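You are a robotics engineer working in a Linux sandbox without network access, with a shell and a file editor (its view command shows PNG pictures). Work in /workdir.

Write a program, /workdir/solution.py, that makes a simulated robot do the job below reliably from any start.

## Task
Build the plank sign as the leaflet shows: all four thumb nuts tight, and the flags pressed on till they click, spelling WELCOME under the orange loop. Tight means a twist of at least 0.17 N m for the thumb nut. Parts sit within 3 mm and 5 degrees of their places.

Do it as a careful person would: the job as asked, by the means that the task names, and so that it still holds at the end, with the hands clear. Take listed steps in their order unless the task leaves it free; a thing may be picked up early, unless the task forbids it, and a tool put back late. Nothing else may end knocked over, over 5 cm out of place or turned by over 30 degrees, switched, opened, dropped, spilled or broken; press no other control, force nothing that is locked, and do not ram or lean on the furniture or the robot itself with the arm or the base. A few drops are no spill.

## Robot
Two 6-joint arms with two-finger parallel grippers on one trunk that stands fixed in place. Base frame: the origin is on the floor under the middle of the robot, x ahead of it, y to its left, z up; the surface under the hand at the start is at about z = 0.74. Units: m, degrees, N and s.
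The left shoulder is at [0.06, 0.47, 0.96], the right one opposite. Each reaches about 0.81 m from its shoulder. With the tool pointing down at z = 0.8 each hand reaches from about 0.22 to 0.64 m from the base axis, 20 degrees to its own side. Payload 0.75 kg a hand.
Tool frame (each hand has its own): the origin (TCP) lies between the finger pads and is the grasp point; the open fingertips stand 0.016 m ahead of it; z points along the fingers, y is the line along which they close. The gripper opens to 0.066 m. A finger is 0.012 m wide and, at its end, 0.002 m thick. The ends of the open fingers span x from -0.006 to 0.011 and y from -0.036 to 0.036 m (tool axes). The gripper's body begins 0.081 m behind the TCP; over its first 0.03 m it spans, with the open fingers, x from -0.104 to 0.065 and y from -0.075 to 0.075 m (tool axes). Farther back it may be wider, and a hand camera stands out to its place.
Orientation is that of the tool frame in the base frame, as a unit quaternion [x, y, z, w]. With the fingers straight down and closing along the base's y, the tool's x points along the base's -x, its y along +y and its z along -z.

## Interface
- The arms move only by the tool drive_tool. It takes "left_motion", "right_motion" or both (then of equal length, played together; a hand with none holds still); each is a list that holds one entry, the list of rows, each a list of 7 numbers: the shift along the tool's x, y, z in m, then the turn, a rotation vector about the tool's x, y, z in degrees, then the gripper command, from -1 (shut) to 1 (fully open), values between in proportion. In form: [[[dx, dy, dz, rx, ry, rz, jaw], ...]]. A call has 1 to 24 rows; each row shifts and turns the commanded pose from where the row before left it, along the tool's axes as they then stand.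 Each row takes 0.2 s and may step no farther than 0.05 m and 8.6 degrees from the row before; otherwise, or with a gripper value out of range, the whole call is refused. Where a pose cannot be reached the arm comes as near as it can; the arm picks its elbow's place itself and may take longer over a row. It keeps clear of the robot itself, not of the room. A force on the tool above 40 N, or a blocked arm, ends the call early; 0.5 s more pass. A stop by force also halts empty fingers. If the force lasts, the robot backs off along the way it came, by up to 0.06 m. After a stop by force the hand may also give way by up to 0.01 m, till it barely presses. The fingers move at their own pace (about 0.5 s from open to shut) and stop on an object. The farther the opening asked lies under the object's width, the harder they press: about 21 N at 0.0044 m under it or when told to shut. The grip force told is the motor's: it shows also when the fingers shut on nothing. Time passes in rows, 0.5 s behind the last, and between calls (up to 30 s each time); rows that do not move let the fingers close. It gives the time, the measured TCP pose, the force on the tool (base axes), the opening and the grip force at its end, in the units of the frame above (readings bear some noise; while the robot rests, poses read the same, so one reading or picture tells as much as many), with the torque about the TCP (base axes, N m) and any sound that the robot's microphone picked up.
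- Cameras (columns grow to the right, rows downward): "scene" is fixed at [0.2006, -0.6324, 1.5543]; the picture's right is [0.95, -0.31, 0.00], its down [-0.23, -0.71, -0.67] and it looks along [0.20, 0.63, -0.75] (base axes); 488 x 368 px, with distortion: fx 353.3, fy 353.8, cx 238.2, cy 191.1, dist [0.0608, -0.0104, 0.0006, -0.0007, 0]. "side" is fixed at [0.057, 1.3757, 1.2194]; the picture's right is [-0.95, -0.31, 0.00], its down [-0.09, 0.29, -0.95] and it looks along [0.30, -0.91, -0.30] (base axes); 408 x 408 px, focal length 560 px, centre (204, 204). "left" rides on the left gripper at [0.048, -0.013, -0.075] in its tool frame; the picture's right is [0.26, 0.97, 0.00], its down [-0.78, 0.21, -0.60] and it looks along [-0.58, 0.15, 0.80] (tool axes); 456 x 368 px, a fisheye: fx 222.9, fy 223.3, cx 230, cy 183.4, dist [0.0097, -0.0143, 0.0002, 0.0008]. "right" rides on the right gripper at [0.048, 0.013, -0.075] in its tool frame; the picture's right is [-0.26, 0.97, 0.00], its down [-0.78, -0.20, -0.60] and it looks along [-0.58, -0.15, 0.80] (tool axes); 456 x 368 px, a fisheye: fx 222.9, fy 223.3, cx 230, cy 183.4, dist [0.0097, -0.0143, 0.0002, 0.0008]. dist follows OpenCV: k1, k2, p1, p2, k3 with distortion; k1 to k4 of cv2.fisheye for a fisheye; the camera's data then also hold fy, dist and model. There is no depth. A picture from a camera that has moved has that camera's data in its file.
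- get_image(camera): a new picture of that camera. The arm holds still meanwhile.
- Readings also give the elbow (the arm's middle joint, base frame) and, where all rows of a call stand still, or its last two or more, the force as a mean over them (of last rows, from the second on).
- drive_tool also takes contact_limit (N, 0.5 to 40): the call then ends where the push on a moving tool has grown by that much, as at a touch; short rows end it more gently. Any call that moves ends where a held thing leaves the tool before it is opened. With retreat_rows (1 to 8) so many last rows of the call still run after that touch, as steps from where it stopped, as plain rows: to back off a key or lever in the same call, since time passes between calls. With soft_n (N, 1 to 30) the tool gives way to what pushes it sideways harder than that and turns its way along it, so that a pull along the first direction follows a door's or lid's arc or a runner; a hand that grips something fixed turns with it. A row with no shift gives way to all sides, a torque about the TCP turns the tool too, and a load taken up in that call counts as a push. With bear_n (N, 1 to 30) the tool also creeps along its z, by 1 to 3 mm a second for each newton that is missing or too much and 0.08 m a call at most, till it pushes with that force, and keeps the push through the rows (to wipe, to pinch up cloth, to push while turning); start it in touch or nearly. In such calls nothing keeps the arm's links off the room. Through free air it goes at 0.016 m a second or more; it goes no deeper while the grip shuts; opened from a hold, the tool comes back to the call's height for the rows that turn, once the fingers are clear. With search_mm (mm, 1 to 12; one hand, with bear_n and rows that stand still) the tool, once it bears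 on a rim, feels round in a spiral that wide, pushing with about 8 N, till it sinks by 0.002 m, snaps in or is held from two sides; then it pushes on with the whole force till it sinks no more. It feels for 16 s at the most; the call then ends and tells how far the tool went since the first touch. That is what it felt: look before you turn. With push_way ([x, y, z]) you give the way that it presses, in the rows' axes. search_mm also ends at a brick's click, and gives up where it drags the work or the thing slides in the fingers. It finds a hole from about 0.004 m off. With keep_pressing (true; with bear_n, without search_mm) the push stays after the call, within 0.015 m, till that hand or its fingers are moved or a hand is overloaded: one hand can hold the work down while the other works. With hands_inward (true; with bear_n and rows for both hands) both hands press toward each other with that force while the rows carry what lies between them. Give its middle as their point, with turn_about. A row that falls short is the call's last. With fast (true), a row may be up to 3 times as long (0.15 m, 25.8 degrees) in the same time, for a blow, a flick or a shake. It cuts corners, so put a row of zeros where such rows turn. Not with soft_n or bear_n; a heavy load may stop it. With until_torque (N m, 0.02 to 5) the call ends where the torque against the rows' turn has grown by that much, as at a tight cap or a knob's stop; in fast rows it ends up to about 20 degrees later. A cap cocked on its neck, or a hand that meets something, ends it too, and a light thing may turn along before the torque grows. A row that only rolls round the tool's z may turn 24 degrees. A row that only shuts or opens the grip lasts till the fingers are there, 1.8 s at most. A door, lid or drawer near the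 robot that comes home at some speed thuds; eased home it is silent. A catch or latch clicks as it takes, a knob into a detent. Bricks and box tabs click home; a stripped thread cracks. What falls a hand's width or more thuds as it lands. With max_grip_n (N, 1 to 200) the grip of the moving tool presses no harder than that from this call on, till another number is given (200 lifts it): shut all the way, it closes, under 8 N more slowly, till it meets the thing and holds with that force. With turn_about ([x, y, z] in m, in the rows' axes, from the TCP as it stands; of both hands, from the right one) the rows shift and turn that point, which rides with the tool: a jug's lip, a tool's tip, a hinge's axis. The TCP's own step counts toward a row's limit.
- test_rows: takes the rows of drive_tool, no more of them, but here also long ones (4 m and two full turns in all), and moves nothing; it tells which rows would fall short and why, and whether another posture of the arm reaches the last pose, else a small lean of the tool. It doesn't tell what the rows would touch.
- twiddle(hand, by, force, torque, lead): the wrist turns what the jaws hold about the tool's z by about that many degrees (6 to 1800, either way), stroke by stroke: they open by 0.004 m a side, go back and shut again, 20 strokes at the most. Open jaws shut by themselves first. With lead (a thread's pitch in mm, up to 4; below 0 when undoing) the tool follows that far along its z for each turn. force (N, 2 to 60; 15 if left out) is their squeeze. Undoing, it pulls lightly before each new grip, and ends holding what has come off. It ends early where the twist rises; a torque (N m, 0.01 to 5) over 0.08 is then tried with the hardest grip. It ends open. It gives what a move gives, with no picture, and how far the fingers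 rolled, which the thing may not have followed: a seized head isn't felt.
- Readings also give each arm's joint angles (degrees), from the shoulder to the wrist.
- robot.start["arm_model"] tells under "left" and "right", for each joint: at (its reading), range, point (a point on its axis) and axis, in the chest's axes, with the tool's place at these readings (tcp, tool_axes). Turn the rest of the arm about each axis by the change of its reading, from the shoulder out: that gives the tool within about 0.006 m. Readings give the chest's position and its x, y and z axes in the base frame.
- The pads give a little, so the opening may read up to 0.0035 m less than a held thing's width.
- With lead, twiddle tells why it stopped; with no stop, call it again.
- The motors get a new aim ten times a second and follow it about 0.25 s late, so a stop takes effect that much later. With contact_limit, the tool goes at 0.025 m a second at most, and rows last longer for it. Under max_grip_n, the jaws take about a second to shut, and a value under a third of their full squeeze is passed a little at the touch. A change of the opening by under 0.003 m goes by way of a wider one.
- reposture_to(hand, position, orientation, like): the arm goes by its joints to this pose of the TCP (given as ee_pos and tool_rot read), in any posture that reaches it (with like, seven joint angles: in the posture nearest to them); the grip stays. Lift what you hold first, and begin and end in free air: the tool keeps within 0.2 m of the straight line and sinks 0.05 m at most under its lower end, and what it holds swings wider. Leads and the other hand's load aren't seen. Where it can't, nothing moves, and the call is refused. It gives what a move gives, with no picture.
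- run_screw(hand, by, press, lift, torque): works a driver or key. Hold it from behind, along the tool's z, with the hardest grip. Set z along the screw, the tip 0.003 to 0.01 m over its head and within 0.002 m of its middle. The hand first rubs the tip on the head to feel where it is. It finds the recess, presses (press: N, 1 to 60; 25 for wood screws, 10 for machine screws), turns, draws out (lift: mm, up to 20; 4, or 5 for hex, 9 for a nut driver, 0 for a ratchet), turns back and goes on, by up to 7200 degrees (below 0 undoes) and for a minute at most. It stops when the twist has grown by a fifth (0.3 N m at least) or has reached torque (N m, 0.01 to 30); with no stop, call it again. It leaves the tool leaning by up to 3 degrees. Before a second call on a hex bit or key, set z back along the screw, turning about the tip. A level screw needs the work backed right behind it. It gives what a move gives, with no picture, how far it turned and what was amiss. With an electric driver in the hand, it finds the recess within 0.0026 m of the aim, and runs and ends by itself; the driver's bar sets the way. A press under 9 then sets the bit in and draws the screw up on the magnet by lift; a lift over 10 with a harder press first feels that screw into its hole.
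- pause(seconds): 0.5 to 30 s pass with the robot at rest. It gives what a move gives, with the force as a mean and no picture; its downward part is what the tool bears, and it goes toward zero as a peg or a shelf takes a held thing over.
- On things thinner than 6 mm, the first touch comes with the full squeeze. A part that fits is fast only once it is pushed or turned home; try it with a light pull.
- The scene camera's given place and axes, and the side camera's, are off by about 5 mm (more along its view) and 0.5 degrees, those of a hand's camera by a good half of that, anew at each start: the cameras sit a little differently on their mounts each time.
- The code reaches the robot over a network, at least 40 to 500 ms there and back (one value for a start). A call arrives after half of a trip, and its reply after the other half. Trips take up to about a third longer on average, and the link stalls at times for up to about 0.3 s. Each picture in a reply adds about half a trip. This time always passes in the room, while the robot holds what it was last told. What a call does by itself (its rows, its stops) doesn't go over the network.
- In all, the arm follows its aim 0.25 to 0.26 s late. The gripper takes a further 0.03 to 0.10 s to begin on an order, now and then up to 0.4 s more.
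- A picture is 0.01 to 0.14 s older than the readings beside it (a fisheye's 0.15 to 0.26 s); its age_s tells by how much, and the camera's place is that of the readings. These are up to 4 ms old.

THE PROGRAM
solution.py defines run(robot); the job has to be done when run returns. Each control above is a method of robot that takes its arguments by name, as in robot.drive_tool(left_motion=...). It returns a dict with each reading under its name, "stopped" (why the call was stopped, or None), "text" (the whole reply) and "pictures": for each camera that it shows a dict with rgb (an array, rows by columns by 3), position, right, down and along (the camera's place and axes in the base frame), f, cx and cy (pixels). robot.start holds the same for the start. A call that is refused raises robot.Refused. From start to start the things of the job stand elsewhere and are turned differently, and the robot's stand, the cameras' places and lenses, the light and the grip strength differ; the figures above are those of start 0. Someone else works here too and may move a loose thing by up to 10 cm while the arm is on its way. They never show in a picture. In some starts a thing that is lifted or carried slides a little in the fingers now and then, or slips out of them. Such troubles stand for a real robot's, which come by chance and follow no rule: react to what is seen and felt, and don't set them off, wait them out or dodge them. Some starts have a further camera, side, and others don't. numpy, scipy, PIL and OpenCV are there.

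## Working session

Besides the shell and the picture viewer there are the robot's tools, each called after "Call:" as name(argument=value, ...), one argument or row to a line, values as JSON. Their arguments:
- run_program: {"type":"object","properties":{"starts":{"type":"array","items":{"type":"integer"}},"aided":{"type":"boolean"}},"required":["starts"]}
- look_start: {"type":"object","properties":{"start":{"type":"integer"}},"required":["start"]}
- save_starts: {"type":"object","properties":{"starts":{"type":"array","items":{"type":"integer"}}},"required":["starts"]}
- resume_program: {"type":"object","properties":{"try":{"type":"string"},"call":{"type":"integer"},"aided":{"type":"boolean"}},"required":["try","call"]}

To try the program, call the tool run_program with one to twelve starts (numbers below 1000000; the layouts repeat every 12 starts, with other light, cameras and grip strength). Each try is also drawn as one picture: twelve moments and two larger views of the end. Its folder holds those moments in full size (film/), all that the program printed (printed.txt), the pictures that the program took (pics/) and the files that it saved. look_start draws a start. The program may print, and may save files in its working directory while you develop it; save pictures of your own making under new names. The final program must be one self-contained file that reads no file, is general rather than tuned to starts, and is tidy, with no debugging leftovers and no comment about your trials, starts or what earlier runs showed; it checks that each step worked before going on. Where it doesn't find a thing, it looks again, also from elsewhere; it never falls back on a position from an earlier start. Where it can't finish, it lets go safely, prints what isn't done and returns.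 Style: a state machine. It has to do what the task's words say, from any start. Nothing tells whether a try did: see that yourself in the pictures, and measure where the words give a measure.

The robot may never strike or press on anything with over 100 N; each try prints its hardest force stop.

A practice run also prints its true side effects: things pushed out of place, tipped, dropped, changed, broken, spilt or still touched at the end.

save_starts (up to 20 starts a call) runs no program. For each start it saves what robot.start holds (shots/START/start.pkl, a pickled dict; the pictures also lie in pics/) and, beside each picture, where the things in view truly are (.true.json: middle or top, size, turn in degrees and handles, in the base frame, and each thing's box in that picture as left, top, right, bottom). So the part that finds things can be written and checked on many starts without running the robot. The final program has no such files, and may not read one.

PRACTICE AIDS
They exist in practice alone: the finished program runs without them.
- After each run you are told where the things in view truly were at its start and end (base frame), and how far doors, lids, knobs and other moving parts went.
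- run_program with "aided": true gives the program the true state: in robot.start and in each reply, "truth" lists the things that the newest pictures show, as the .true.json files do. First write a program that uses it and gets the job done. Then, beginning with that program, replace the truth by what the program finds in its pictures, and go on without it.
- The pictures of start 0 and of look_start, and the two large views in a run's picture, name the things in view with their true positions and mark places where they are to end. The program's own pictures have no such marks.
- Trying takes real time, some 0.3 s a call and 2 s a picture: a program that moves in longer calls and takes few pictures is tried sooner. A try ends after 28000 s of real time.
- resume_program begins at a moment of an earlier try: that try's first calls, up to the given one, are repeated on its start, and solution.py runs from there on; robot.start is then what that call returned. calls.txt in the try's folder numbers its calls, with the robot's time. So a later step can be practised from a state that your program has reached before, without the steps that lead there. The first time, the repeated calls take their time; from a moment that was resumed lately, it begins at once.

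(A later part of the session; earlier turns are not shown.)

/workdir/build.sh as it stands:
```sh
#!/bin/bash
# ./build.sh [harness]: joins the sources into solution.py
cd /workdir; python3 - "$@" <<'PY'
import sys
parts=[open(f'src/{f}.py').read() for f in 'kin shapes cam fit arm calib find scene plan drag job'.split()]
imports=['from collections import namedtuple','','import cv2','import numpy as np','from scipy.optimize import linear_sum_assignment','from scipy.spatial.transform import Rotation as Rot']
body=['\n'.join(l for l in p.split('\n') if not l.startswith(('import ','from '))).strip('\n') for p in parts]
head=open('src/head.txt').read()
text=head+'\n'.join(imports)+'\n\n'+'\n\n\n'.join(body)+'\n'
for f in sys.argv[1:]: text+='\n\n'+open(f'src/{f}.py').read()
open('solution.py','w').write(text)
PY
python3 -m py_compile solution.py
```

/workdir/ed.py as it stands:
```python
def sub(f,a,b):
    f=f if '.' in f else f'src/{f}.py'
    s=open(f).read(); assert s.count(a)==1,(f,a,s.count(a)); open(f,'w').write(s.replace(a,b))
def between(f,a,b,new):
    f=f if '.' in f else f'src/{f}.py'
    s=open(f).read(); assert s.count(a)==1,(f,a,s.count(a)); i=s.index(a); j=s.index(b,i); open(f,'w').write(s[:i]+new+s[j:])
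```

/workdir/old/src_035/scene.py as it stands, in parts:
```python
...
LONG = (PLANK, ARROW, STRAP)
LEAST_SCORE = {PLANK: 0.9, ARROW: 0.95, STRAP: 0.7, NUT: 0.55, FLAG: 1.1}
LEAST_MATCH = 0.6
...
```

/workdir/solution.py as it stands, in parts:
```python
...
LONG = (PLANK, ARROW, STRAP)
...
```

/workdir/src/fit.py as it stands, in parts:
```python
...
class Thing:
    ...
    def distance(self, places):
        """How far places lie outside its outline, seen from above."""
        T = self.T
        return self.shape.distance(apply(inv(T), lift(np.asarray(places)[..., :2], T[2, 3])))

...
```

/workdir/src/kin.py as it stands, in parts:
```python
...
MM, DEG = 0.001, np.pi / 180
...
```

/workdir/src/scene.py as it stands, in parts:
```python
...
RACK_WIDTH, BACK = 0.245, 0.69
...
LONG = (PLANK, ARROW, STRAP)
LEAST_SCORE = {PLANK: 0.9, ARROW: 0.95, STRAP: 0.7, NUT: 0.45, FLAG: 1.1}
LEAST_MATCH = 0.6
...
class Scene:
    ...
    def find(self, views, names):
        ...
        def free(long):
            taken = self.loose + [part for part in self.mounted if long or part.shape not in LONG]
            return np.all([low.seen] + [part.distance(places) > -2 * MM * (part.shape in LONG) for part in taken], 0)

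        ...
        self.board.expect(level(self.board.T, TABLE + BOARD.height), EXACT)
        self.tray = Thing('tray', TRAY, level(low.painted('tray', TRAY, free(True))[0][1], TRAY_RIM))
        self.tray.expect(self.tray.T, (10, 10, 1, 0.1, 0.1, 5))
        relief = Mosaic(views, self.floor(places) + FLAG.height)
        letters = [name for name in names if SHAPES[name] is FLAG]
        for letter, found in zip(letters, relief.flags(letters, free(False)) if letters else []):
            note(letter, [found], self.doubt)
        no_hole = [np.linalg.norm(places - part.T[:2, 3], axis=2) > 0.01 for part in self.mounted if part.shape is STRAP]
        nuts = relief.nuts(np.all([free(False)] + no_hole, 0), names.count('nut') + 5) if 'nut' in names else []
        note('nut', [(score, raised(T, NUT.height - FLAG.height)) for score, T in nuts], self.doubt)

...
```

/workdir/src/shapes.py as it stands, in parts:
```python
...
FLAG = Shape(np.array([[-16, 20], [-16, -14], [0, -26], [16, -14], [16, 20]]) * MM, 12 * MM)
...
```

```bash
cd /workdir; cat src/plan.py src/drag.py
```

```text
from collections import namedtuple

PAD, HOVER = 3.5 * MM, 0.045
TILTS = (0, 8, -8, 16, -16, 24, -24, 31, -31, 37, 43, 48)
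FINGER_POINTS = np.vstack([FINGER_HULLS[0][:4] + share * (FINGER_HULLS[0][[4, 6, 5, 7]] - FINGER_HULLS[0][:4])
                           for share in (-0.015, 0.12, 0.3, 0.6, 1)])
BODY_POINTS = np.array([(x, y, z) for x, z in ((-125, -105), (-104, -81), (65, -81)) for y in (-75, -37, 0, 37, 75)]
                       + [(60, y, -66) for y in (-28, 0, 28)]) * MM
RELAY_COST = 4.0

Grasp = namedtuple('Grasp', 'T width opening depth')
Transfer = namedtuple('Transfer', 'cost arm part grasp place purpose')
MOUNT, RELAY, TURN_OVER = range(3)


def hand_points(width, opening):
    finger = np.vstack([FINGER_POINTS + [0, opening / 2, 0], FINGER_POINTS[:4] + [0, width / 2, 0]])
    return np.vstack([finger, finger * [1, -1, 1], BODY_POINTS])


def fingertips_at(point, yaw, tilt, pad=PAD):
    return down(point, yaw, tilt) @ pose(None, (-pad, 0, -TIP))


class Grasps:
    """The ways to take a shape from above, as poses of the tool in its frame, and what speaks against each."""

    def __init__(self, shape, yaws, depth, mounting_yaws, mounting_tilt, pad=PAD):
        self.all, taking, mounting = [], [], []
        for yaw in yaws:
            square = 45 * round(yaw / 45)
            closing = flat(0, 0, 0, square)[:2, 1]
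            extent, span = shape.outline @ closing, np.ptp(shape.outline @ flat(0, 0, 0, yaw)[:2, 1])
            middle = closing * (extent.max() + extent.min()) / 2
            for room, deep, cost in ((16 * MM, depth, 0), (9 * MM, depth, 1.5), (12 * MM, min(depth, 4 * MM), 6)):
                for tilt in TILTS:
                    T = fingertips_at(lift(middle, 5 * MM * abs(np.sin(tilt * DEG)) - deep), yaw, tilt,
                                      PAD if tilt else pad)
                    self.all.append(Grasp(T, np.ptp(extent), min(span + room, OPENING), deep))
                    taking.append(cost + (tilt / 20) ** 2 + 15 * (yaw != square))
                    fit = yaw in mounting_yaws and abs(tilt) <= mounting_tilt and deep == depth
                    mounting.append((tilt / 10) ** 2 if fit else np.inf)
        self.taking, self.mounting = np.array(taking), np.array(mounting)
        self.T = np.array([grasp.T for grasp in self.all])
        self.points = np.array([apply(grasp.T, hand_points(grasp.width, grasp.opening)) for grasp in self.all])


AROUND = range(0, 360, 45)
GRASPS = {PLANK: Grasps(PLANK, (0, 180), 5 * MM, (0, 180), 16), ARROW: Grasps(ARROW, (0, 180), 5 * MM, (0, 180), 16),
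          STRAP: Grasps(STRAP, (0, 180), 4.3 * MM, (0, 180), 16), NUT: Grasps(NUT, AROUND, 9 * MM, AROUND, 0, 0.5 * MM),
          FLAG: Grasps(FLAG, (0, 90, 180, 270, 68, 112, 248, 292), 8 * MM, (0, 180), 16)}
ALIKE_TURNS = {PLANK: (0, 180), ARROW: (0,), STRAP: (0, 180), NUT: AROUND, FLAG: (0,)}
DROPS = {PLANK: 7.5 * MM, ARROW: 7.5 * MM, STRAP: 3 * MM, NUT: 6 * MM, FLAG: 0}


class Planner:
    """Chooses the hand and the grasp for a part, and where to lay it down on the way if no one grasp will do."""

    def __init__(self, scene, arms):
        self.scene, self.arms, self.failures = scene, arms, []

    def effort(self, arm, part, T, wanted, farthest=REACH + 2 * MM):
        """The cost of each wanted grasp on a part at this pose: infinite where it is out of reach or has no room.

        A pose of the hand at which a step has failed before costs more.
        """
        grasps = GRASPS[part.shape]
        tools = T @ grasps.T
        cost = np.maximum(arm.strain(tools, farthest), arm.strain(raised(tools, HOVER), farthest))
        cost[~np.isfinite(wanted)] = np.inf
        usable = np.isfinite(cost)
        for failed in (T for other, T in self.failures if other is arm):
            apart = np.abs(tools - failed)
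            cost += 4 * ((apart[:, :2, 3].max(1) < 0.02) & (apart[:, :3, :3].max((1, 2)) < 0.1))
        if usable.any():
            room = self.scene.clearance(apply(T, grasps.points[usable]), part).min(1)
            cost[usable] += np.where(room > -2 * MM, (np.maximum(5 * MM - room, 0) / (1.5 * MM)) ** 2, np.inf)
        return cost

    def taking(self, arm, part, T):
        costs = GRASPS[part.shape].taking
        return costs + self.effort(arm, part, stance(T), costs, FARTHEST - 5 * MM)

    def mounting(self, arm, part, seat):
        """For each grasp the cost of mounting the part with it, and the pose that the part then has on the board."""
        grasps, board = GRASPS[part.shape], level(self.scene.board.T)
        seats, costs = [seat @ flat(0, 0, 0, turn) for turn in ALIKE_TURNS[part.shape]], []
        for turned in seats:
            T = raised(board @ turned, DROPS[part.shape])
            cost = grasps.mounting + self.effort(arm, part, T, grasps.mounting)
            to_camera = (T @ grasps.T)[:, :3, 0]
            if part.shape in (PLANK, ARROW):
                costs.append(np.where(to_camera[:, 1] * arm.outward < 0, cost, np.inf))
            elif part.shape is NUT and (T - board)[1, 3] * arm.outward < 0:
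                costs.append(cost + np.inf)
            else:
                costs.append(cost + 0.7 * (1 + to_camera @ unit(T[:3, 3] - board[:3, 3])))
        return np.min(costs, axis=0), [seats[k] for k in np.argmin(costs, axis=0)]

    @staticmethod
    def best(transfers):
        """The cheapest transfer for which the arm has the postures."""
        for transfer in sorted(transfers, key=lambda transfer: transfer.cost):
            cost, arm, part, grasp, place, _ = transfer
            if np.isfinite(cost) and all(arm.posture(raised(T, height) @ grasp.T) is not None
                                         for T in (stance(part.T), place) for height in (0, HOVER)):
                return transfer

    def on_seat(self, part, seat):
        """The hand and the grasp with which to go on with a part that lies on its seat already."""
        options = []
        for arm in self.arms:
            costs, seats = self.mounting(arm, part, seat)
            place = self.scene.board.T @ seats[costs.argmin()]
            options.append(Transfer(costs.min(), arm, part, GRASPS[part.shape].all[costs.argmin()], place, MOUNT))
        return min(options, key=lambda transfer: transfer.cost)

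    def to_seat(self, parts, seat):
        """The next transfer that brings one of these parts to its seat."""
        direct, mounting = [], {arm: self.mounting(arm, parts[0], seat) for arm in self.arms}
        if not any(np.isfinite(costs).any() for costs, _ in mounting.values()):
            return None
        for part in parts:
            for arm, (costs, seats) in mounting.items():
                direct += [Transfer(cost, arm, part, grasp, self.scene.board.T @ turned, MOUNT) for cost, grasp, turned
                           in zip(costs + self.taking(arm, part, part.T), GRASPS[part.shape].all, seats)]
        direct = self.best(direct)
        if direct and direct.cost < RELAY_COST + 2:
            return direct

        def onward(part, T):
            rest = min((costs + GRASPS[part.shape].taking + self.effort(arm, part, T, costs)).min()
                       for arm, (costs, _) in mounting.items())
            return min(rest, 30 + 30 * np.hypot(T[0, 3] - 0.33, T[1, 3]))

        part = min(parts, key=lambda part: min(self.taking(arm, part, part.T).min() for arm in self.arms))
        return self.best(filter(None, (direct, self.aside(part, onward))))

    def turning(self, nut):
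        """The transfer that swings a nut over where it lies, or one that lays it where there is room for that."""
        def swings(arm, T):
            return self.effort(arm, nut, level(T), GRASPS[NUT].taking).reshape(len(AROUND), -1).max(1)

        transfers = [self.aside(nut, lambda _, T: min(swings(arm, T).min() for arm in self.arms))]
        for arm in self.arms:
            for cost, yaw in zip(swings(arm, nut.T), AROUND):
                T = fingertips_at(UP * (4.3 * MM - NUT.height), yaw, min(TILTS))
                grasp = Grasp(T, 2 * NUT.radius, 0.044, 12 * MM)
                transfers.append(Transfer(cost, arm, nut, grasp, level(nut.T), TURN_OVER))
        return self.best(filter(None, transfers))

    def spots(self, part, shunned):
        """Free poses for a part: on the table, in the tray and on the outer planks of the sign."""
        scene, shape = self.scene, part.shape
        places = Grid((scene.front, scene.tray.corners[:, 1].min()), (0.58, scene.rack.T[1, 3]), 0.02).places
        bearing = [other for other in scene.mounted if other.shape is PLANK]
        places = np.vstack([places.reshape(-1, 2)]
                           + [apply(plank.T, lift(np.outer(np.arange(-5, 6), (0.02, 0))))[:, :2] for plank in bearing])
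        poses = np.array([flat(*place, z + shape.height, heading(scene.board.T) / DEG + yaw)
                          for place, z in zip(places, scene.floor(places)) for yaw in AROUND])
        outline = np.vstack([shape.outline + share * shape.sides for share in np.arange(0, 1, 0.02 / shape.lengths.max())])
        rim, core = (lift(points) @ poses[:, :3, :3].transpose(0, 2, 1) + poses[:, None, :3, 3]
                     for points in (np.r_[outline, outline * [1, 0]], np.clip(0.8 * shape.outline, -0.016, 0.016)))
        free = (np.ptp(scene.floor(core), axis=1) < 1 * MM) & (core[..., 0].min(1) > scene.front + 8 * MM)
        free &= rim[..., 0].max(1) < BACK - 0.04
        free &= scene.clearance(rim - UP * (shape.height - 6 * MM), part).min(1) > 7 * MM
        free &= (scene.rack.distance(rim).min(1) > 0.01) & (np.linalg.norm((poses - part.T)[:, :2, 3], axis=1) > 0.01)
        on_plank = np.any([plank.distance(poses[:, :3, 3]) < -0.019 for plank in bearing] + [free & False], axis=0)
        free &= on_plank | (scene.board.distance(rim).min(1) > 0.015)
        for thing in shunned:
            free &= thing.distance(rim).min(1) > 0.035
        return poses[free]

    def aside(self, part, onward=None, shunned=()):
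        """A transfer to a free spot; onward gives what the rest of the way costs from a pose."""
        grasps, poses, transfers = GRASPS[part.shape], self.spots(part, shunned), []
        if not len(poses):
            return None
        places = poses[:, :2, 3]
        near_part = np.linalg.norm(places - part.T[:2, 3], axis=1)
        shared = np.max([np.linalg.norm(places - arm.shoulder[:2], axis=1) for arm in self.arms], axis=0)
        handy = np.min([np.linalg.norm(places - arm.shoulder[:2], axis=1) for arm in self.arms], axis=0)
        chosen = np.r_[np.argsort(near_part + 3 * np.abs(handy - handy.clip(0.32, 0.5)))[:100], np.argsort(shared)[:200]]
        taking = {arm: self.taking(arm, part, part.T) for arm in self.arms}
        for k in np.unique(chosen):
            T, rest = poses[k], None
            for arm, costs in taking.items():
                costs = costs + self.effort(arm, part, T, np.where(costs < costs.min() + 8, 0, np.inf))
                if np.isfinite(costs).any():
                    rest = rest or RELAY_COST + 2 * near_part[k] + (
                        onward(part, T) if onward else min(self.taking(other, part, T).min() for other in self.arms))
                    transfers.append(Transfer(costs.min() + rest, arm, part, grasps.all[costs.argmin()], T, RELAY))
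        return self.best(transfers)
BENCH = 0.36
GYRATION = 0.14
BOARD_RIM = np.array([(x, y) for x in np.linspace(-0.158, 0.158, 9) for y in (-0.063, 0.063)]
                     + [(x, y) for x in (-0.158, 0.158) for y in (-0.03, 0, 0.03)])

Pull = namedtuple('Pull', 'arm stud yaw tilt path')
Way = namedtuple('Way', 'state spent met pulls')


def turned_by(states, points):
    """Points of the board on the table; a state of the board is its x, y and turn."""
    cos, sin = np.cos(states[..., 2]), np.sin(states[..., 2])
    x, y = points[..., 0], points[..., 1]
    return states[..., :2] + np.stack([cos * x - sin * y, sin * x + cos * y], -1)


def trail(states, studs, targets, steps=12):
    """The states that the board goes through while one of its studs is drawn straight to a place."""
    path = [states]
    for left in range(steps, 0, -1):
        at = turned_by(path[-1], studs)
        step, around = (targets - at) / left, (at - path[-1][:, :2])[:, ::-1] * [-1, 1]
        turn = (around * step).sum(1, keepdims=True) / (GYRATION ** 2 + (around ** 2).sum(1, keepdims=True))
        path.append(path[-1] + np.c_[step - around * turn, turn])


class Bench:
    """The place between the tray and the rack where the hands reach all of the board, and the way there."""

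    def __init__(self, scene, arms):
        self.scene, self.arms = scene, arms
        self.state = np.r_[scene.board.T[:2, 3], heading(scene.board.T)]
        options = lift(Grid((max(scene.front + 0.045, 0.325), -0.15), (0.4, 0.35), 5 * MM).places.reshape(-1, 2), np.pi / 2)
        self.goal = options[(self.drawback(options) + np.abs(options[:, 0] - BENCH) / 10).argmin()]
        self.astray = self.apart(self.state, self.goal)

    def room(self, states):
        rim = turned_by(states[..., None, :], BOARD_RIM)
        return np.minimum(self.scene.tray.distance(rim), self.scene.rack.distance(rim)).min(-1)

    def drawback(self, states):
        """By how much a place lacks room, the studs lie too far from the hands and the middle from the left hand."""
        studs, (left, right) = turned_by(states[..., None, :], np.array(STUDS)), (arm.shoulder[:2] for arm in self.arms)
        far = np.linalg.norm(studs - np.where(studs[..., 1:] > states[..., None, 1:2], left, right), axis=-1).max(-1)
        return (np.maximum(0.024 - self.room(states), 0) + np.maximum(far - 0.54, 0)
                + np.maximum(np.linalg.norm(states[..., :2] - left, axis=-1) - 0.52, 0) / 2)

    @staticmethod
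    def apart(states, other):
        """How far the board's ends lie from where they do in another state, whichever way round it lies."""
        ends = np.array([(END, 0), (-END, 0)])
        now, then = turned_by(states[..., None, :], ends), turned_by(other, ends)
        return np.min([np.linalg.norm(now - then[::way], axis=-1).max(-1) for way in (1, -1)], axis=0)

    def in_the_way(self, path):
        """Which of the loose small parts the board comes near on each of these paths."""
        parts = [part for part in self.scene.loose if part.shape not in LONG
                 and not any(self.scene.is_threaded(part, seat) for name, seat in LEAFLET if name == part.name)]
        offsets = np.array([part.T[:2, 3] for part in parts]).reshape(-1, 2) - path[..., None, :2]
        local = turned_by((path * [0, 0, -1])[..., None, :], offsets)
        gap = np.minimum(BOARD.distance(local), HANGER.distance(local)).min(0) - [part.shape.radius for part in parts]
        return parts, gap < 0.014

    def extended(self, ways, studs, aims):
        """Each of these ways with one more pull, which draws a stud to an aim with the hand that suits it best."""
        states, spent, met = (np.array(column) for column in list(zip(*ways))[:3])
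        path = trail(states, studs, aims)
        turn, held = path[..., 2] - states[:, 2], turned_by(path, studs)
        depth = turned_by(path[..., None, :], BOARD.outline)[..., 0]
        back = max(turned_by(self.state, BOARD_RIM)[:, 0].max(), BACK - 0.03)
        excess = [min(self.room(self.state), 0.015) - self.room(path), depth.max(2) - back, 0.1 * (np.abs(turn) - 100 * DEG),
                  self.scene.front - 0.03 - depth.min(2), self.goal[0] - 0.015 - path[..., 0]]
        spent = spent + 1 + 3 * np.linalg.norm(held[-1] - held[0], axis=1)
        spent += sum(np.maximum(each, 0).max(0) for each in excess) / (2 * MM)
        hands, strains = [], []
        for arm in self.arms:
            lean = np.arctan2(*(held[0] - arm.shoulder[:2]).T[::-1])
            for tilt in (0, 12, 24, 34):
                tools = fingertips_at(lift(held[::4], TABLE + 0.024), (lean + turn[::4]) / DEG, tilt)
                strain = np.maximum(arm.strain(tools, REACH), arm.strain(raised(tools, HOVER), REACH + 0.01))
                hands.append((arm, lean - states[:, 2], tilt))
                strains.append(strain.max(0) + (tilt / 25) ** 2)
        spent, met = spent + np.min(strains, axis=0), met | self.in_the_way(path[::2])[1]
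        return [Way(path[-1, k], spent[k], met[k], ways[k].pulls + [Pull(arm, studs[k], yaws[k], tilt, path[:, k])])
                for k, (arm, yaws, tilt) in enumerate(hands[best] for best in np.argmin(strains, axis=0)) if spent[k] < 50]

    def plan(self, count=4000):
        """The few pulls that bring the board there best, found by trying many."""
        def cost(ways, scale):
            misses = self.apart(np.array([way.state for way in ways]), self.goal)
            return [way.spent + 0.7 * way.met.sum() for way in ways] + np.maximum(misses - 6 * MM, 0) / scale

        random, studs = np.random.default_rng(), np.array(STUDS)
        goals = turned_by(self.goal, studs)
        beam, plans = [Way(self.state, 0.0, self.in_the_way(self.state[None])[1] & False, [])], []
        for _ in range(4):
            ways = [beam[k] for k in random.integers(len(beam), size=count)]
            held = studs[random.integers(4, size=count)]
            places = turned_by(np.array([way.state for way in ways]), held)
            aims = np.where(random.random((count, 1)) < 0.6, goals[random.integers(4, size=count)], places)
            ways = self.extended(ways, held, aims + random.choice([0.004, 0.02, 0.04, 0.08], (count, 1)) * random.normal(size=(count, 2)))
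            if not ways:
                break
            ways = [ways[k] for k in cost(ways, 0.06).argsort()]
            cells = np.round([way.state / (0.015, 0.015, 4 * DEG) for way in ways])
            beam = [ways[k] for k in np.sort(np.unique(cells, return_index=True, axis=0)[1])[:500]]
            homes = np.vstack([goals[::1 if np.sin(way.state[2]) > 0 else -1] for way in beam])
            plans += ways + self.extended([way for way in beam for _ in studs], np.tile(studs, (len(beam), 1)), homes)
        if not plans:
            raise Trouble('no hand reaches the board')
        return plans[cost(plans, 4 * MM).argmin()].pulls

    def grasp(self, pull):
        """The grasp on a pull's stud, or on the nut that sits on it."""
        covered = [part for part in self.scene.mounted if part.distance(apply(self.scene.board.T, lift(pull.stud))) < 0]
        nut = any(part.shape is NUT for part in covered)
        tips = max([9 * MM] + [part.local[2, 3] + 3 * MM for part in covered if part.shape in LONG])
        T = fingertips_at(lift(pull.stud, tips), pull.yaw / DEG, pull.tilt)
        return Grasp(T, 2 * (NUT.radius if nut else POST), 0.042 if nut else 0.032, 26 * MM - tips)
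```

```bash
cd /workdir; cat > e1.py <<'E'
from ed import *
sub('scene',"NUT: 0.45, FLAG: 1.1}","NUT: 0.55, FLAG: 1.1}")
sub('scene',"names.count('nut') + 5)","names.count('nut') + 2)")
sub('scene',"return np.all([low.seen] + [part.distance(places)","return np.all([low.seen, places[..., 0] < BACK + 0.03] + [part.distance(places)")
E
python3 e1.py; grep -n "low.seen" src/scene.py; echo '{"setbacks":7,"wall":4500}' > v/conf.json; ./build.sh x; cat src/arm.py
```

```text
62:            return np.all([low.seen, places[..., 0] < BACK + 0.03] + [part.distance(places) > -2 * MM * (part.shape in LONG) for part in taken], 0)
FRICTION = np.radians([0.07, 0.78, 0.4, 0.12, 0.15, 0.1])
SAG = np.radians([0, -1.05, -0.47, 0, 0.1, 0])
JOINT_ROOM = np.radians([4, 0.5, 4, 4, 4, 4])
TRIM = 0.5 * DEG
WRIST_STIFFNESS = 0.16 / DEG
SWEEP_ROWS = 22
LOOSE = (1.5, 1.5, 1.5, 0.5, 0.5, 0.5)
WRIST, OPENING, TIP = 0.2, 66 * MM, 16 * MM
NEAREST, REACH, FARTHEST, SPAN = 0.24, 0.575, 0.594, 0.606
CLEAR = TABLE + 0.058
FLIP = down((0, 0, 0))
HAND_BODIES = [(Shape(box(34, 76), 0.040), 0.004, -0.024), (Shape(box(56, 124), 0.056), 0.0, -0.080),
               (Shape(box(190, 150), 0.080), -0.03, -0.155)]


class Trouble(Exception):
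    """A step did not go as it should."""


class Arm:
    """One arm. Poses are those that the tool truly has, as far as the calibration knows."""

    def __init__(self, robot, side):
        self.robot, self.side = robot, side
        self.outward = 1 if side == 'left' else -1
        self.chain = Chain(robot.start['arm_model'][side], np.array(robot.start['chest position']))
        self.shoulder = self.chain.point[1]
        self.clockwise = np.sign(self.chain.axis[5] @ self.chain.home[:3, 2])
        self.nominal_mount = inv(self.chain.home) @ View(robot.start['pictures'][side]).T
        self.mount = self.nominal_mount.copy()
        self.errors = np.zeros(12)
        self.jaw, self.held, self.wood, self.clicks, self.partner = 1.0, None, np.zeros(2), 0, None
        self.bodies = [Thing('hand', shape, pose(FLIP[:3, :3], (x, 0, z)), self) for shape, x, z in HAND_BODIES]
        self.halted(robot.start)

    def ask(self, control, **arguments):
        """Calls one of the robot's controls, and counts the catches that are heard to take or to come undone."""
        reply = getattr(self.robot, control)(**arguments)
        heard = reply.get('heard') or ''
        self.clicks += heard.count('snap') + heard.count('click') - heard.count('pop')
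        return reply

    def read(self, reply):
        self.reply = reply
        self.reading = pose(Rot.from_quat(reply[self.side + '_tool_rot']).as_matrix(), reply[self.side + '_ee_pos'])
        rough = np.radians(np.array(reply[self.side + '_joint angles'])[self.chain.used])
        self.joints = self.exact_joints(self.reading, rough)
        self.width = reply[self.side + '_width']
        self.force = np.array(reply[self.side + '_contact_force'])
        self.twist = reply[self.side + '_wrist_torque'][2]

    def exact_joints(self, reading, rough):
        joints = self.chain.inverse(reading, rough)
        return rough if joints is None or np.abs(joints - rough).max() > 3 * DEG else joints

    def halted(self, reply):
        """After a stop the robot aims anew, about where the arm stands."""
        self.read(reply)
        self.lead, self.adrift = np.zeros(6), True
        self.command = self.joints + self.offset(self.joints, self.lead)
        self.aim = self.chain.forward(self.command)[0]
        self.resume()

    def anchor(self):
        """Rows count from the robot's own aim, which it does not tell; a move by the joints makes that aim known."""
        self.command = self.joints + self.offset(self.joints, self.lead)
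        self.aim = self.chain.forward(self.command)[0]
        self.read(self.ask('reposture_to', hand=self.side, position=self.aim[:3, 3].tolist(),
                           orientation=Rot.from_matrix(self.aim[:3, :3]).as_quat().tolist(),
                           like=list(self.reply[self.side + '_joint angles'])))
        self.adrift = False
        self.resume()

    def offset(self, joints, lead):
        """How far the aim has to lie from the joints; at the shoulder, sag and friction grow with the reach."""
        reach = np.linalg.norm((self.chain.forward(joints)[0][:3, 3] - self.shoulder)[:2])
        return (lead + SAG) * [1, reach / 0.45, 1, 1, 1, 1]

    def resume(self, trimmed=False):
        """Takes the present place as the beginning of the next move; trimmed, the aim keeps its offset from it."""
        self.goal = self.joints.copy()
        most = TRIM * trimmed
        self.trim = np.clip(self.command - self.joints - self.offset(self.joints, self.lead), -most, most)

    def forward(self, joints):
        """The true pose at these joint readings, and how it changes with the twelve calibration errors."""
        T, J = self.chain.forward(joints + self.errors[:6])
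        lever = np.c_[J, np.eye(6)[:, :3], np.r_[T[:3, :3], np.zeros((3, 3))]]
        T[:3, 3] += lever[:3, 6:] @ self.errors[6:]
        return T, lever

    def inverse(self, T, seed):
        flange = pose(T[:3, :3], T[:3, 3] - self.errors[6:9] - T[:3, :3] @ self.errors[9:])
        joints = self.chain.inverse(flange, seed + self.errors[:6])
        return None if joints is None else joints - self.errors[:6]

    @property
    def tool(self):
        return self.forward(self.joints)[0]

    @property
    def target(self):
        return self.forward(self.goal)[0]

    def seen_in(self, view):
        return view.tool if view is not None and view.arm is self else self.tool

    def stretch(self, T):
        return np.linalg.norm(T[..., :3, 3] - WRIST * T[..., :3, 2] - self.shoulder, axis=-1)

    def slopes(self, T):
        """About how far the upper arm and the forearm lean from the vertical, the first apart from a constant."""
        stretch = self.stretch(T)
        height = T[..., 2, 3] - WRIST * T[..., 2, 2] - self.shoulder[2]
        middle, half = np.arccos(height / stretch), np.arccos(np.minimum(stretch / SPAN, 1))
        return middle - half, middle + half

    def strain(self, T, farthest):
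        """What speaks against each of these poses: it grows toward the limits of the joints, and is infinite beyond."""
        stretch, roll, (stoop, droop) = self.stretch(T), np.abs(self.swing_and_roll(T)[1]), self.slopes(T)
        spare = self.chain.range[1, 1] - self.chain.at[1] - stoop + self.slopes(self.chain.home)[0]
        out = (T[..., :3, 3] - WRIST * T[..., :3, 2] - self.shoulder)[..., :2]
        ahead = (T[..., :2, 2] * out).sum(-1) / np.linalg.norm(out, axis=-1)
        bend = ahead * np.cos(droop) - T[..., 2, 2] * np.sin(droop)
        cost = (np.maximum(stretch - 0.55, 0) / 0.02) ** 2 + np.maximum(3 - spare / (2 * DEG), 0) ** 2 + 0.3 * (roll / np.pi) ** 2
        reached = (stretch > NEAREST + 0.01) & (stretch < farthest) & (spare > 0.8 * DEG) & (roll < 166 * DEG)
        return np.where(reached & (bend > np.sin(17 * DEG)), cost, np.inf)

    def swing_and_roll(self, T):
        """About where the first and the last joint stand for poses with the hand about upright."""
        out, home = T[..., :3, 3] - WRIST * T[..., :3, 2] - self.shoulder, self.chain.home[:3, 3] - self.shoulder
        swing = np.arctan2(out[..., 1], out[..., 0]) - np.arctan2(home[1], home[0])
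        roll = (heading(T) - heading(self.chain.home) - swing) * np.sign(self.chain.axis[5, 2])
        return self.chain.at[0] + swing * self.chain.axis[0, 2], wrapped(self.chain.at[5] + roll)

    def posture(self, T):
        """Joint readings for a pose with the hand about upright, or None where the arm does not get there."""
        if not NEAREST < self.stretch(T) < FARTHEST:
            return None
        seed = self.chain.at.copy()
        seed[[0, 5]] = self.swing_and_roll(T)
        joints = self.inverse(T, seed)
        if joints is None:
            return None
        joints[5] = wrapped(joints[5])
        room = np.minimum(joints - self.chain.range[:, 0], self.chain.range[:, 1] - joints)
        return joints if (room > JOINT_ROOM).all() and joints[4] > 9 * DEG else None

    def line(self, T, step=0.03, start=None):
        """Joint readings along the straight way to a pose."""
        start = self.goal if start is None else start
        end = self.posture(T)
        if end is None:
            raise Trouble(f'the {self.side} hand does not reach {T[:3, 3].round(3)}')
        begin = self.forward(start)[0]
        middle = self.forward((start + end) / 2)[0]
        turn = sum(np.linalg.norm(difference(middle, other)[3:]) for other in (begin, T))
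        count = int(max(np.linalg.norm(T[:3, 3] - begin[:3, 3]) / step, turn / (6.5 * DEG))) + 1
        path = []
        for share in np.arange(1, count + 1) / count:
            between = start + share * (end - start)
            wanted = pose(self.forward(between)[0][:3, :3], begin[:3, 3] + share * (T[:3, 3] - begin[:3, 3]))
            joints = self.inverse(wanted, between) if self.stretch(wanted) < FARTHEST + 4 * MM else None
            path.append(between if joints is None else joints)
        return path

    def row(self, shift, turn):
        """The robot takes a row to 0.1 mm and 0.01 degrees, and its aim is reckoned on in the same way."""
        shift, turn = np.round(shift, 4), np.round(turn / DEG, 2)
        self.aim = self.aim @ pose(rotation(turn * DEG), shift)
        return [*shift.tolist(), *turn.tolist(), self.jaw]

    def rows_to(self, joints, lead):
        self.goal, self.lead, self.command = joints, lead, joints + self.offset(joints, lead) + self.trim
        wanted, rows = self.chain.forward(self.command)[0], []
        way = difference(wanted, self.aim)
        for left in range(int(max(np.linalg.norm(way[:3]) / 0.049, np.linalg.norm(way[3:]) / (8.5 * DEG))) + 1, 0, -1):
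            step = inv(self.aim) @ wanted
            rows.append(self.row(step[:3, 3] / left, rotvec(step[:3, :3]) / left))
        return rows

    def still(self, count):
        return [[0.0] * 6 + [self.jaw]] * count

    def follow(self, path):
        """Drives through joint readings; each joint's aim leads it by what its friction holds back."""
        rows = []
        for joints in path:
            self.trim = self.trim * np.exp(-np.abs(joints - self.goal) / (5 * DEG))
            rows += self.rows_to(joints, np.clip(self.lead + 8 * (joints - self.goal), -FRICTION, FRICTION))
        rows += self.still(2)
        for first in range(0, len(rows), 24):
            self.drive(rows[first:first + 24])

    def drive(self, rows):
        reply = self.ask('drive_tool', **{self.side + '_motion': [rows]})
        self.read(reply)
        if reply['stopped'] or 'out of reach' in reply['text']:
            self.halted(reply)
            self.partner.halted(reply)
            raise Trouble(reply['stopped'] or f'the {self.side} hand fell short')

    def move(self, T, step=0.03):
        self.follow(self.line(T, step))

    def shift(self, by, step=0.03):
        self.move(pose(None, by) @ self.target, step)

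    def way_up(self, height):
        """The way straight up to a height of the TCP; at the end of the reach it draws the hand in a little."""
        here = self.target
        if here[2, 3] > height - 2 * MM:
            return [self.goal]
        above = raised(here, height - here[2, 3])
        inward = lift(unit((self.shoulder - here[:3, 3])[:2]))
        return self.line(pose(None, inward * max(self.stretch(above) - FARTHEST + 4 * MM, 0)) @ above, 0.015)

    def travel(self, T):
        """Goes up, across and down to a pose, so that the fingers and their load pass over all that lies about."""
        load = self.held.shape.height + 0.05 * self.held.shape.radius if self.held else 0
        height = max(CLEAR + TIP + load, T[2, 3])
        if self.adrift:
            self.follow(self.way_up(height + 0.02))
            self.anchor()
        path = self.way_up(height)
        path += path[-1:] + self.line(raised(T, height - T[2, 3]), 0.03 if self.held else 0.045, path[-1])
        self.follow(path + path[-1:] + self.line(T, 0.015, path[-1]))

    def park(self):
        home = down((0.3, 0.45 * self.outward, 0.98))
        if np.linalg.norm(home[:3, 3] - self.target[:3, 3]) > 0.02:
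            path = self.way_up(CLEAR + 0.05)
            self.follow(path + self.line(home, 0.045, path[-1]))
        if self.adrift:
            self.anchor()

    def nudge(self, twist, leeway):
        """A small correction from where the tool stands, by the joints that give it with the least turning."""
        self.resume(True)
        before, J = self.joints, self.forward(self.joints)[1][:, :6] / leeway[:, None]
        change = np.zeros(6)
        for _ in range(3):
            cost = np.where(change * self.lead < 0, 4.0, 1.0) / (0.6 * DEG) ** 2
            change = np.linalg.solve(J.T @ J + np.diag(cost), J.T @ (twist / leeway))
        moving = np.abs(change) > 0.025 * DEG
        limit = np.where(moving, np.sign(change) * FRICTION, self.lead)
        self.drive(self.rows_to(before + change, self.lead + 0.85 * (limit - self.lead)) + self.still(1))
        stuck = moving & ((self.joints - before) * np.sign(change) < 0.4 * np.abs(change))
        self.lead = np.where(stuck, 0.7 * limit, limit)

    def creep(self, T, leeway, tries=8):
        """Takes out what the arm's weight and friction leave of the way to a pose."""
        leeway = np.array(leeway) * UNITS
        for n in range(tries):
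            miss = difference(T, self.tool)
            if (np.abs(miss) < leeway * (1 + 0.15 * n)).all():
                break
            self.nudge(miss, leeway)
        self.resume(True)

    def settle(self, T, leeway=LOOSE, step=0.01):
        self.move(T, step)
        self.creep(T, leeway)

    def wiggle(self, end, tight, radius, yaw, pace):
        """Sinks to a pose while the tool sweeps to and fro. Over the last, tight stretch it may come to rest sooner."""
        middle = self.target
        depth, stalled, phase = (middle - end)[2, 3], 0.0, 0.0
        for _ in range(int(depth / pace) + 8):
            path, left = [self.goal], (self.tool - end)[2, 3]
            if left < 0.7 * MM or stalled > 3 * MM:
                break
            sink = min(left, pace if left < tight + 3 * MM else 2 * MM)
            way = difference(end, middle) * sink / left
            way[2] = -sink
            for _ in range(SWEEP_ROWS):
                phase, middle = phase + 30 * DEG, shifted(middle, way / SWEEP_ROWS)
                lean = radius / (WRIST + TIP) * np.sin(phase) * np.array([np.cos(0.22 * phase), np.sin(0.22 * phase), 0])
                turn = rotation(lean + UP * yaw * np.clip(1 - left / depth, 0, 1) * np.sin(1.37 * phase))
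                joints = self.inverse(middle @ pose(turn, (turn[:, 2] - UP) * WRIST), path[-1])
                path.append(path[-1] if joints is None else joints)
            self.follow(path[1:])
            above = (self.tool - end)[2, 3]
            stalled = max(stalled + sink - (left - above), 0) * (above < tight + 2 * MM)
        self.move(middle, 1 * MM)

    def bear_down(self, force, farthest):
        """Presses down step by step till something clicks or the force is reached; tells whether either came."""
        clicks = self.clicks
        for _ in range(int(farthest / (2 * MM))):
            self.shift(-2 * MM * UP, 1 * MM)
            if self.clicks > clicks or self.force[2] > force:
                return True
        return False

    def ease(self):
        self.resume()
        self.lead = np.zeros(6)
        self.follow([self.goal])

    @property
    def rolled(self):
        """The last joint's command, counted clockwise for a hand that points down."""
        return self.command[5] * self.clockwise

    @property
    def wound_up(self):
        """The twist with which the last joint pulls clockwise, from how far it lags behind its command."""
        return (self.command - self.joints)[5] * self.clockwise * WRIST_STIFFNESS

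    def roll_to(self, angle, lean=(0, 0, 0)):
        """Turns the last joint. That shakes the other joints loose, so they are eased but for a slight lean."""
        turn = angle - self.rolled
        count = int(abs(turn) / (23.5 * DEG)) + 1
        self.resume()
        joints = self.joints + np.linalg.lstsq(self.forward(self.joints)[1][:, :6], np.r_[lean, 0, 0, 0], rcond=1e-3)[0]
        rows = self.rows_to(np.r_[joints[:5], self.command[5]], np.zeros(6))
        self.goal[5] = self.command[5] = angle * self.clockwise
        self.drive(rows + [self.row(np.zeros(3), UP * turn / count) for _ in range(count)] + self.still(1))

    def aim_jaws(self, width):
        self.jaw = float(np.clip(2 * width / OPENING - 1, -1, 1))

    def grip(self, width):
        if self.wound_up > 0.35:
            self.ease()
        self.aim_jaws(width)
        self.drive(self.still(1))

    def picture(self):
        view = View(self.ask('get_image', camera=self.side)['pictures'][self.side], self)
        self.joints = view.joints
        return view
```

```bash
cd /workdir; cat > e1.py <<'E'
from ed import *
sub('scene',"""            return np.all([low.seen, places[..., 0] < BACK + 0.03] + [part.distance(places) > -2 * MM * (part.shape in LONG) for part in taken], 0)""",
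"""            off_parts = [part.distance(places) > -2 * MM * (part.shape in LONG) for part in taken]
            return np.all([low.seen, places[..., 0] < BACK + 0.03] + off_parts, 0)""")
E
python3 e1.py; ./build.sh x
```

```text
(no output)
```

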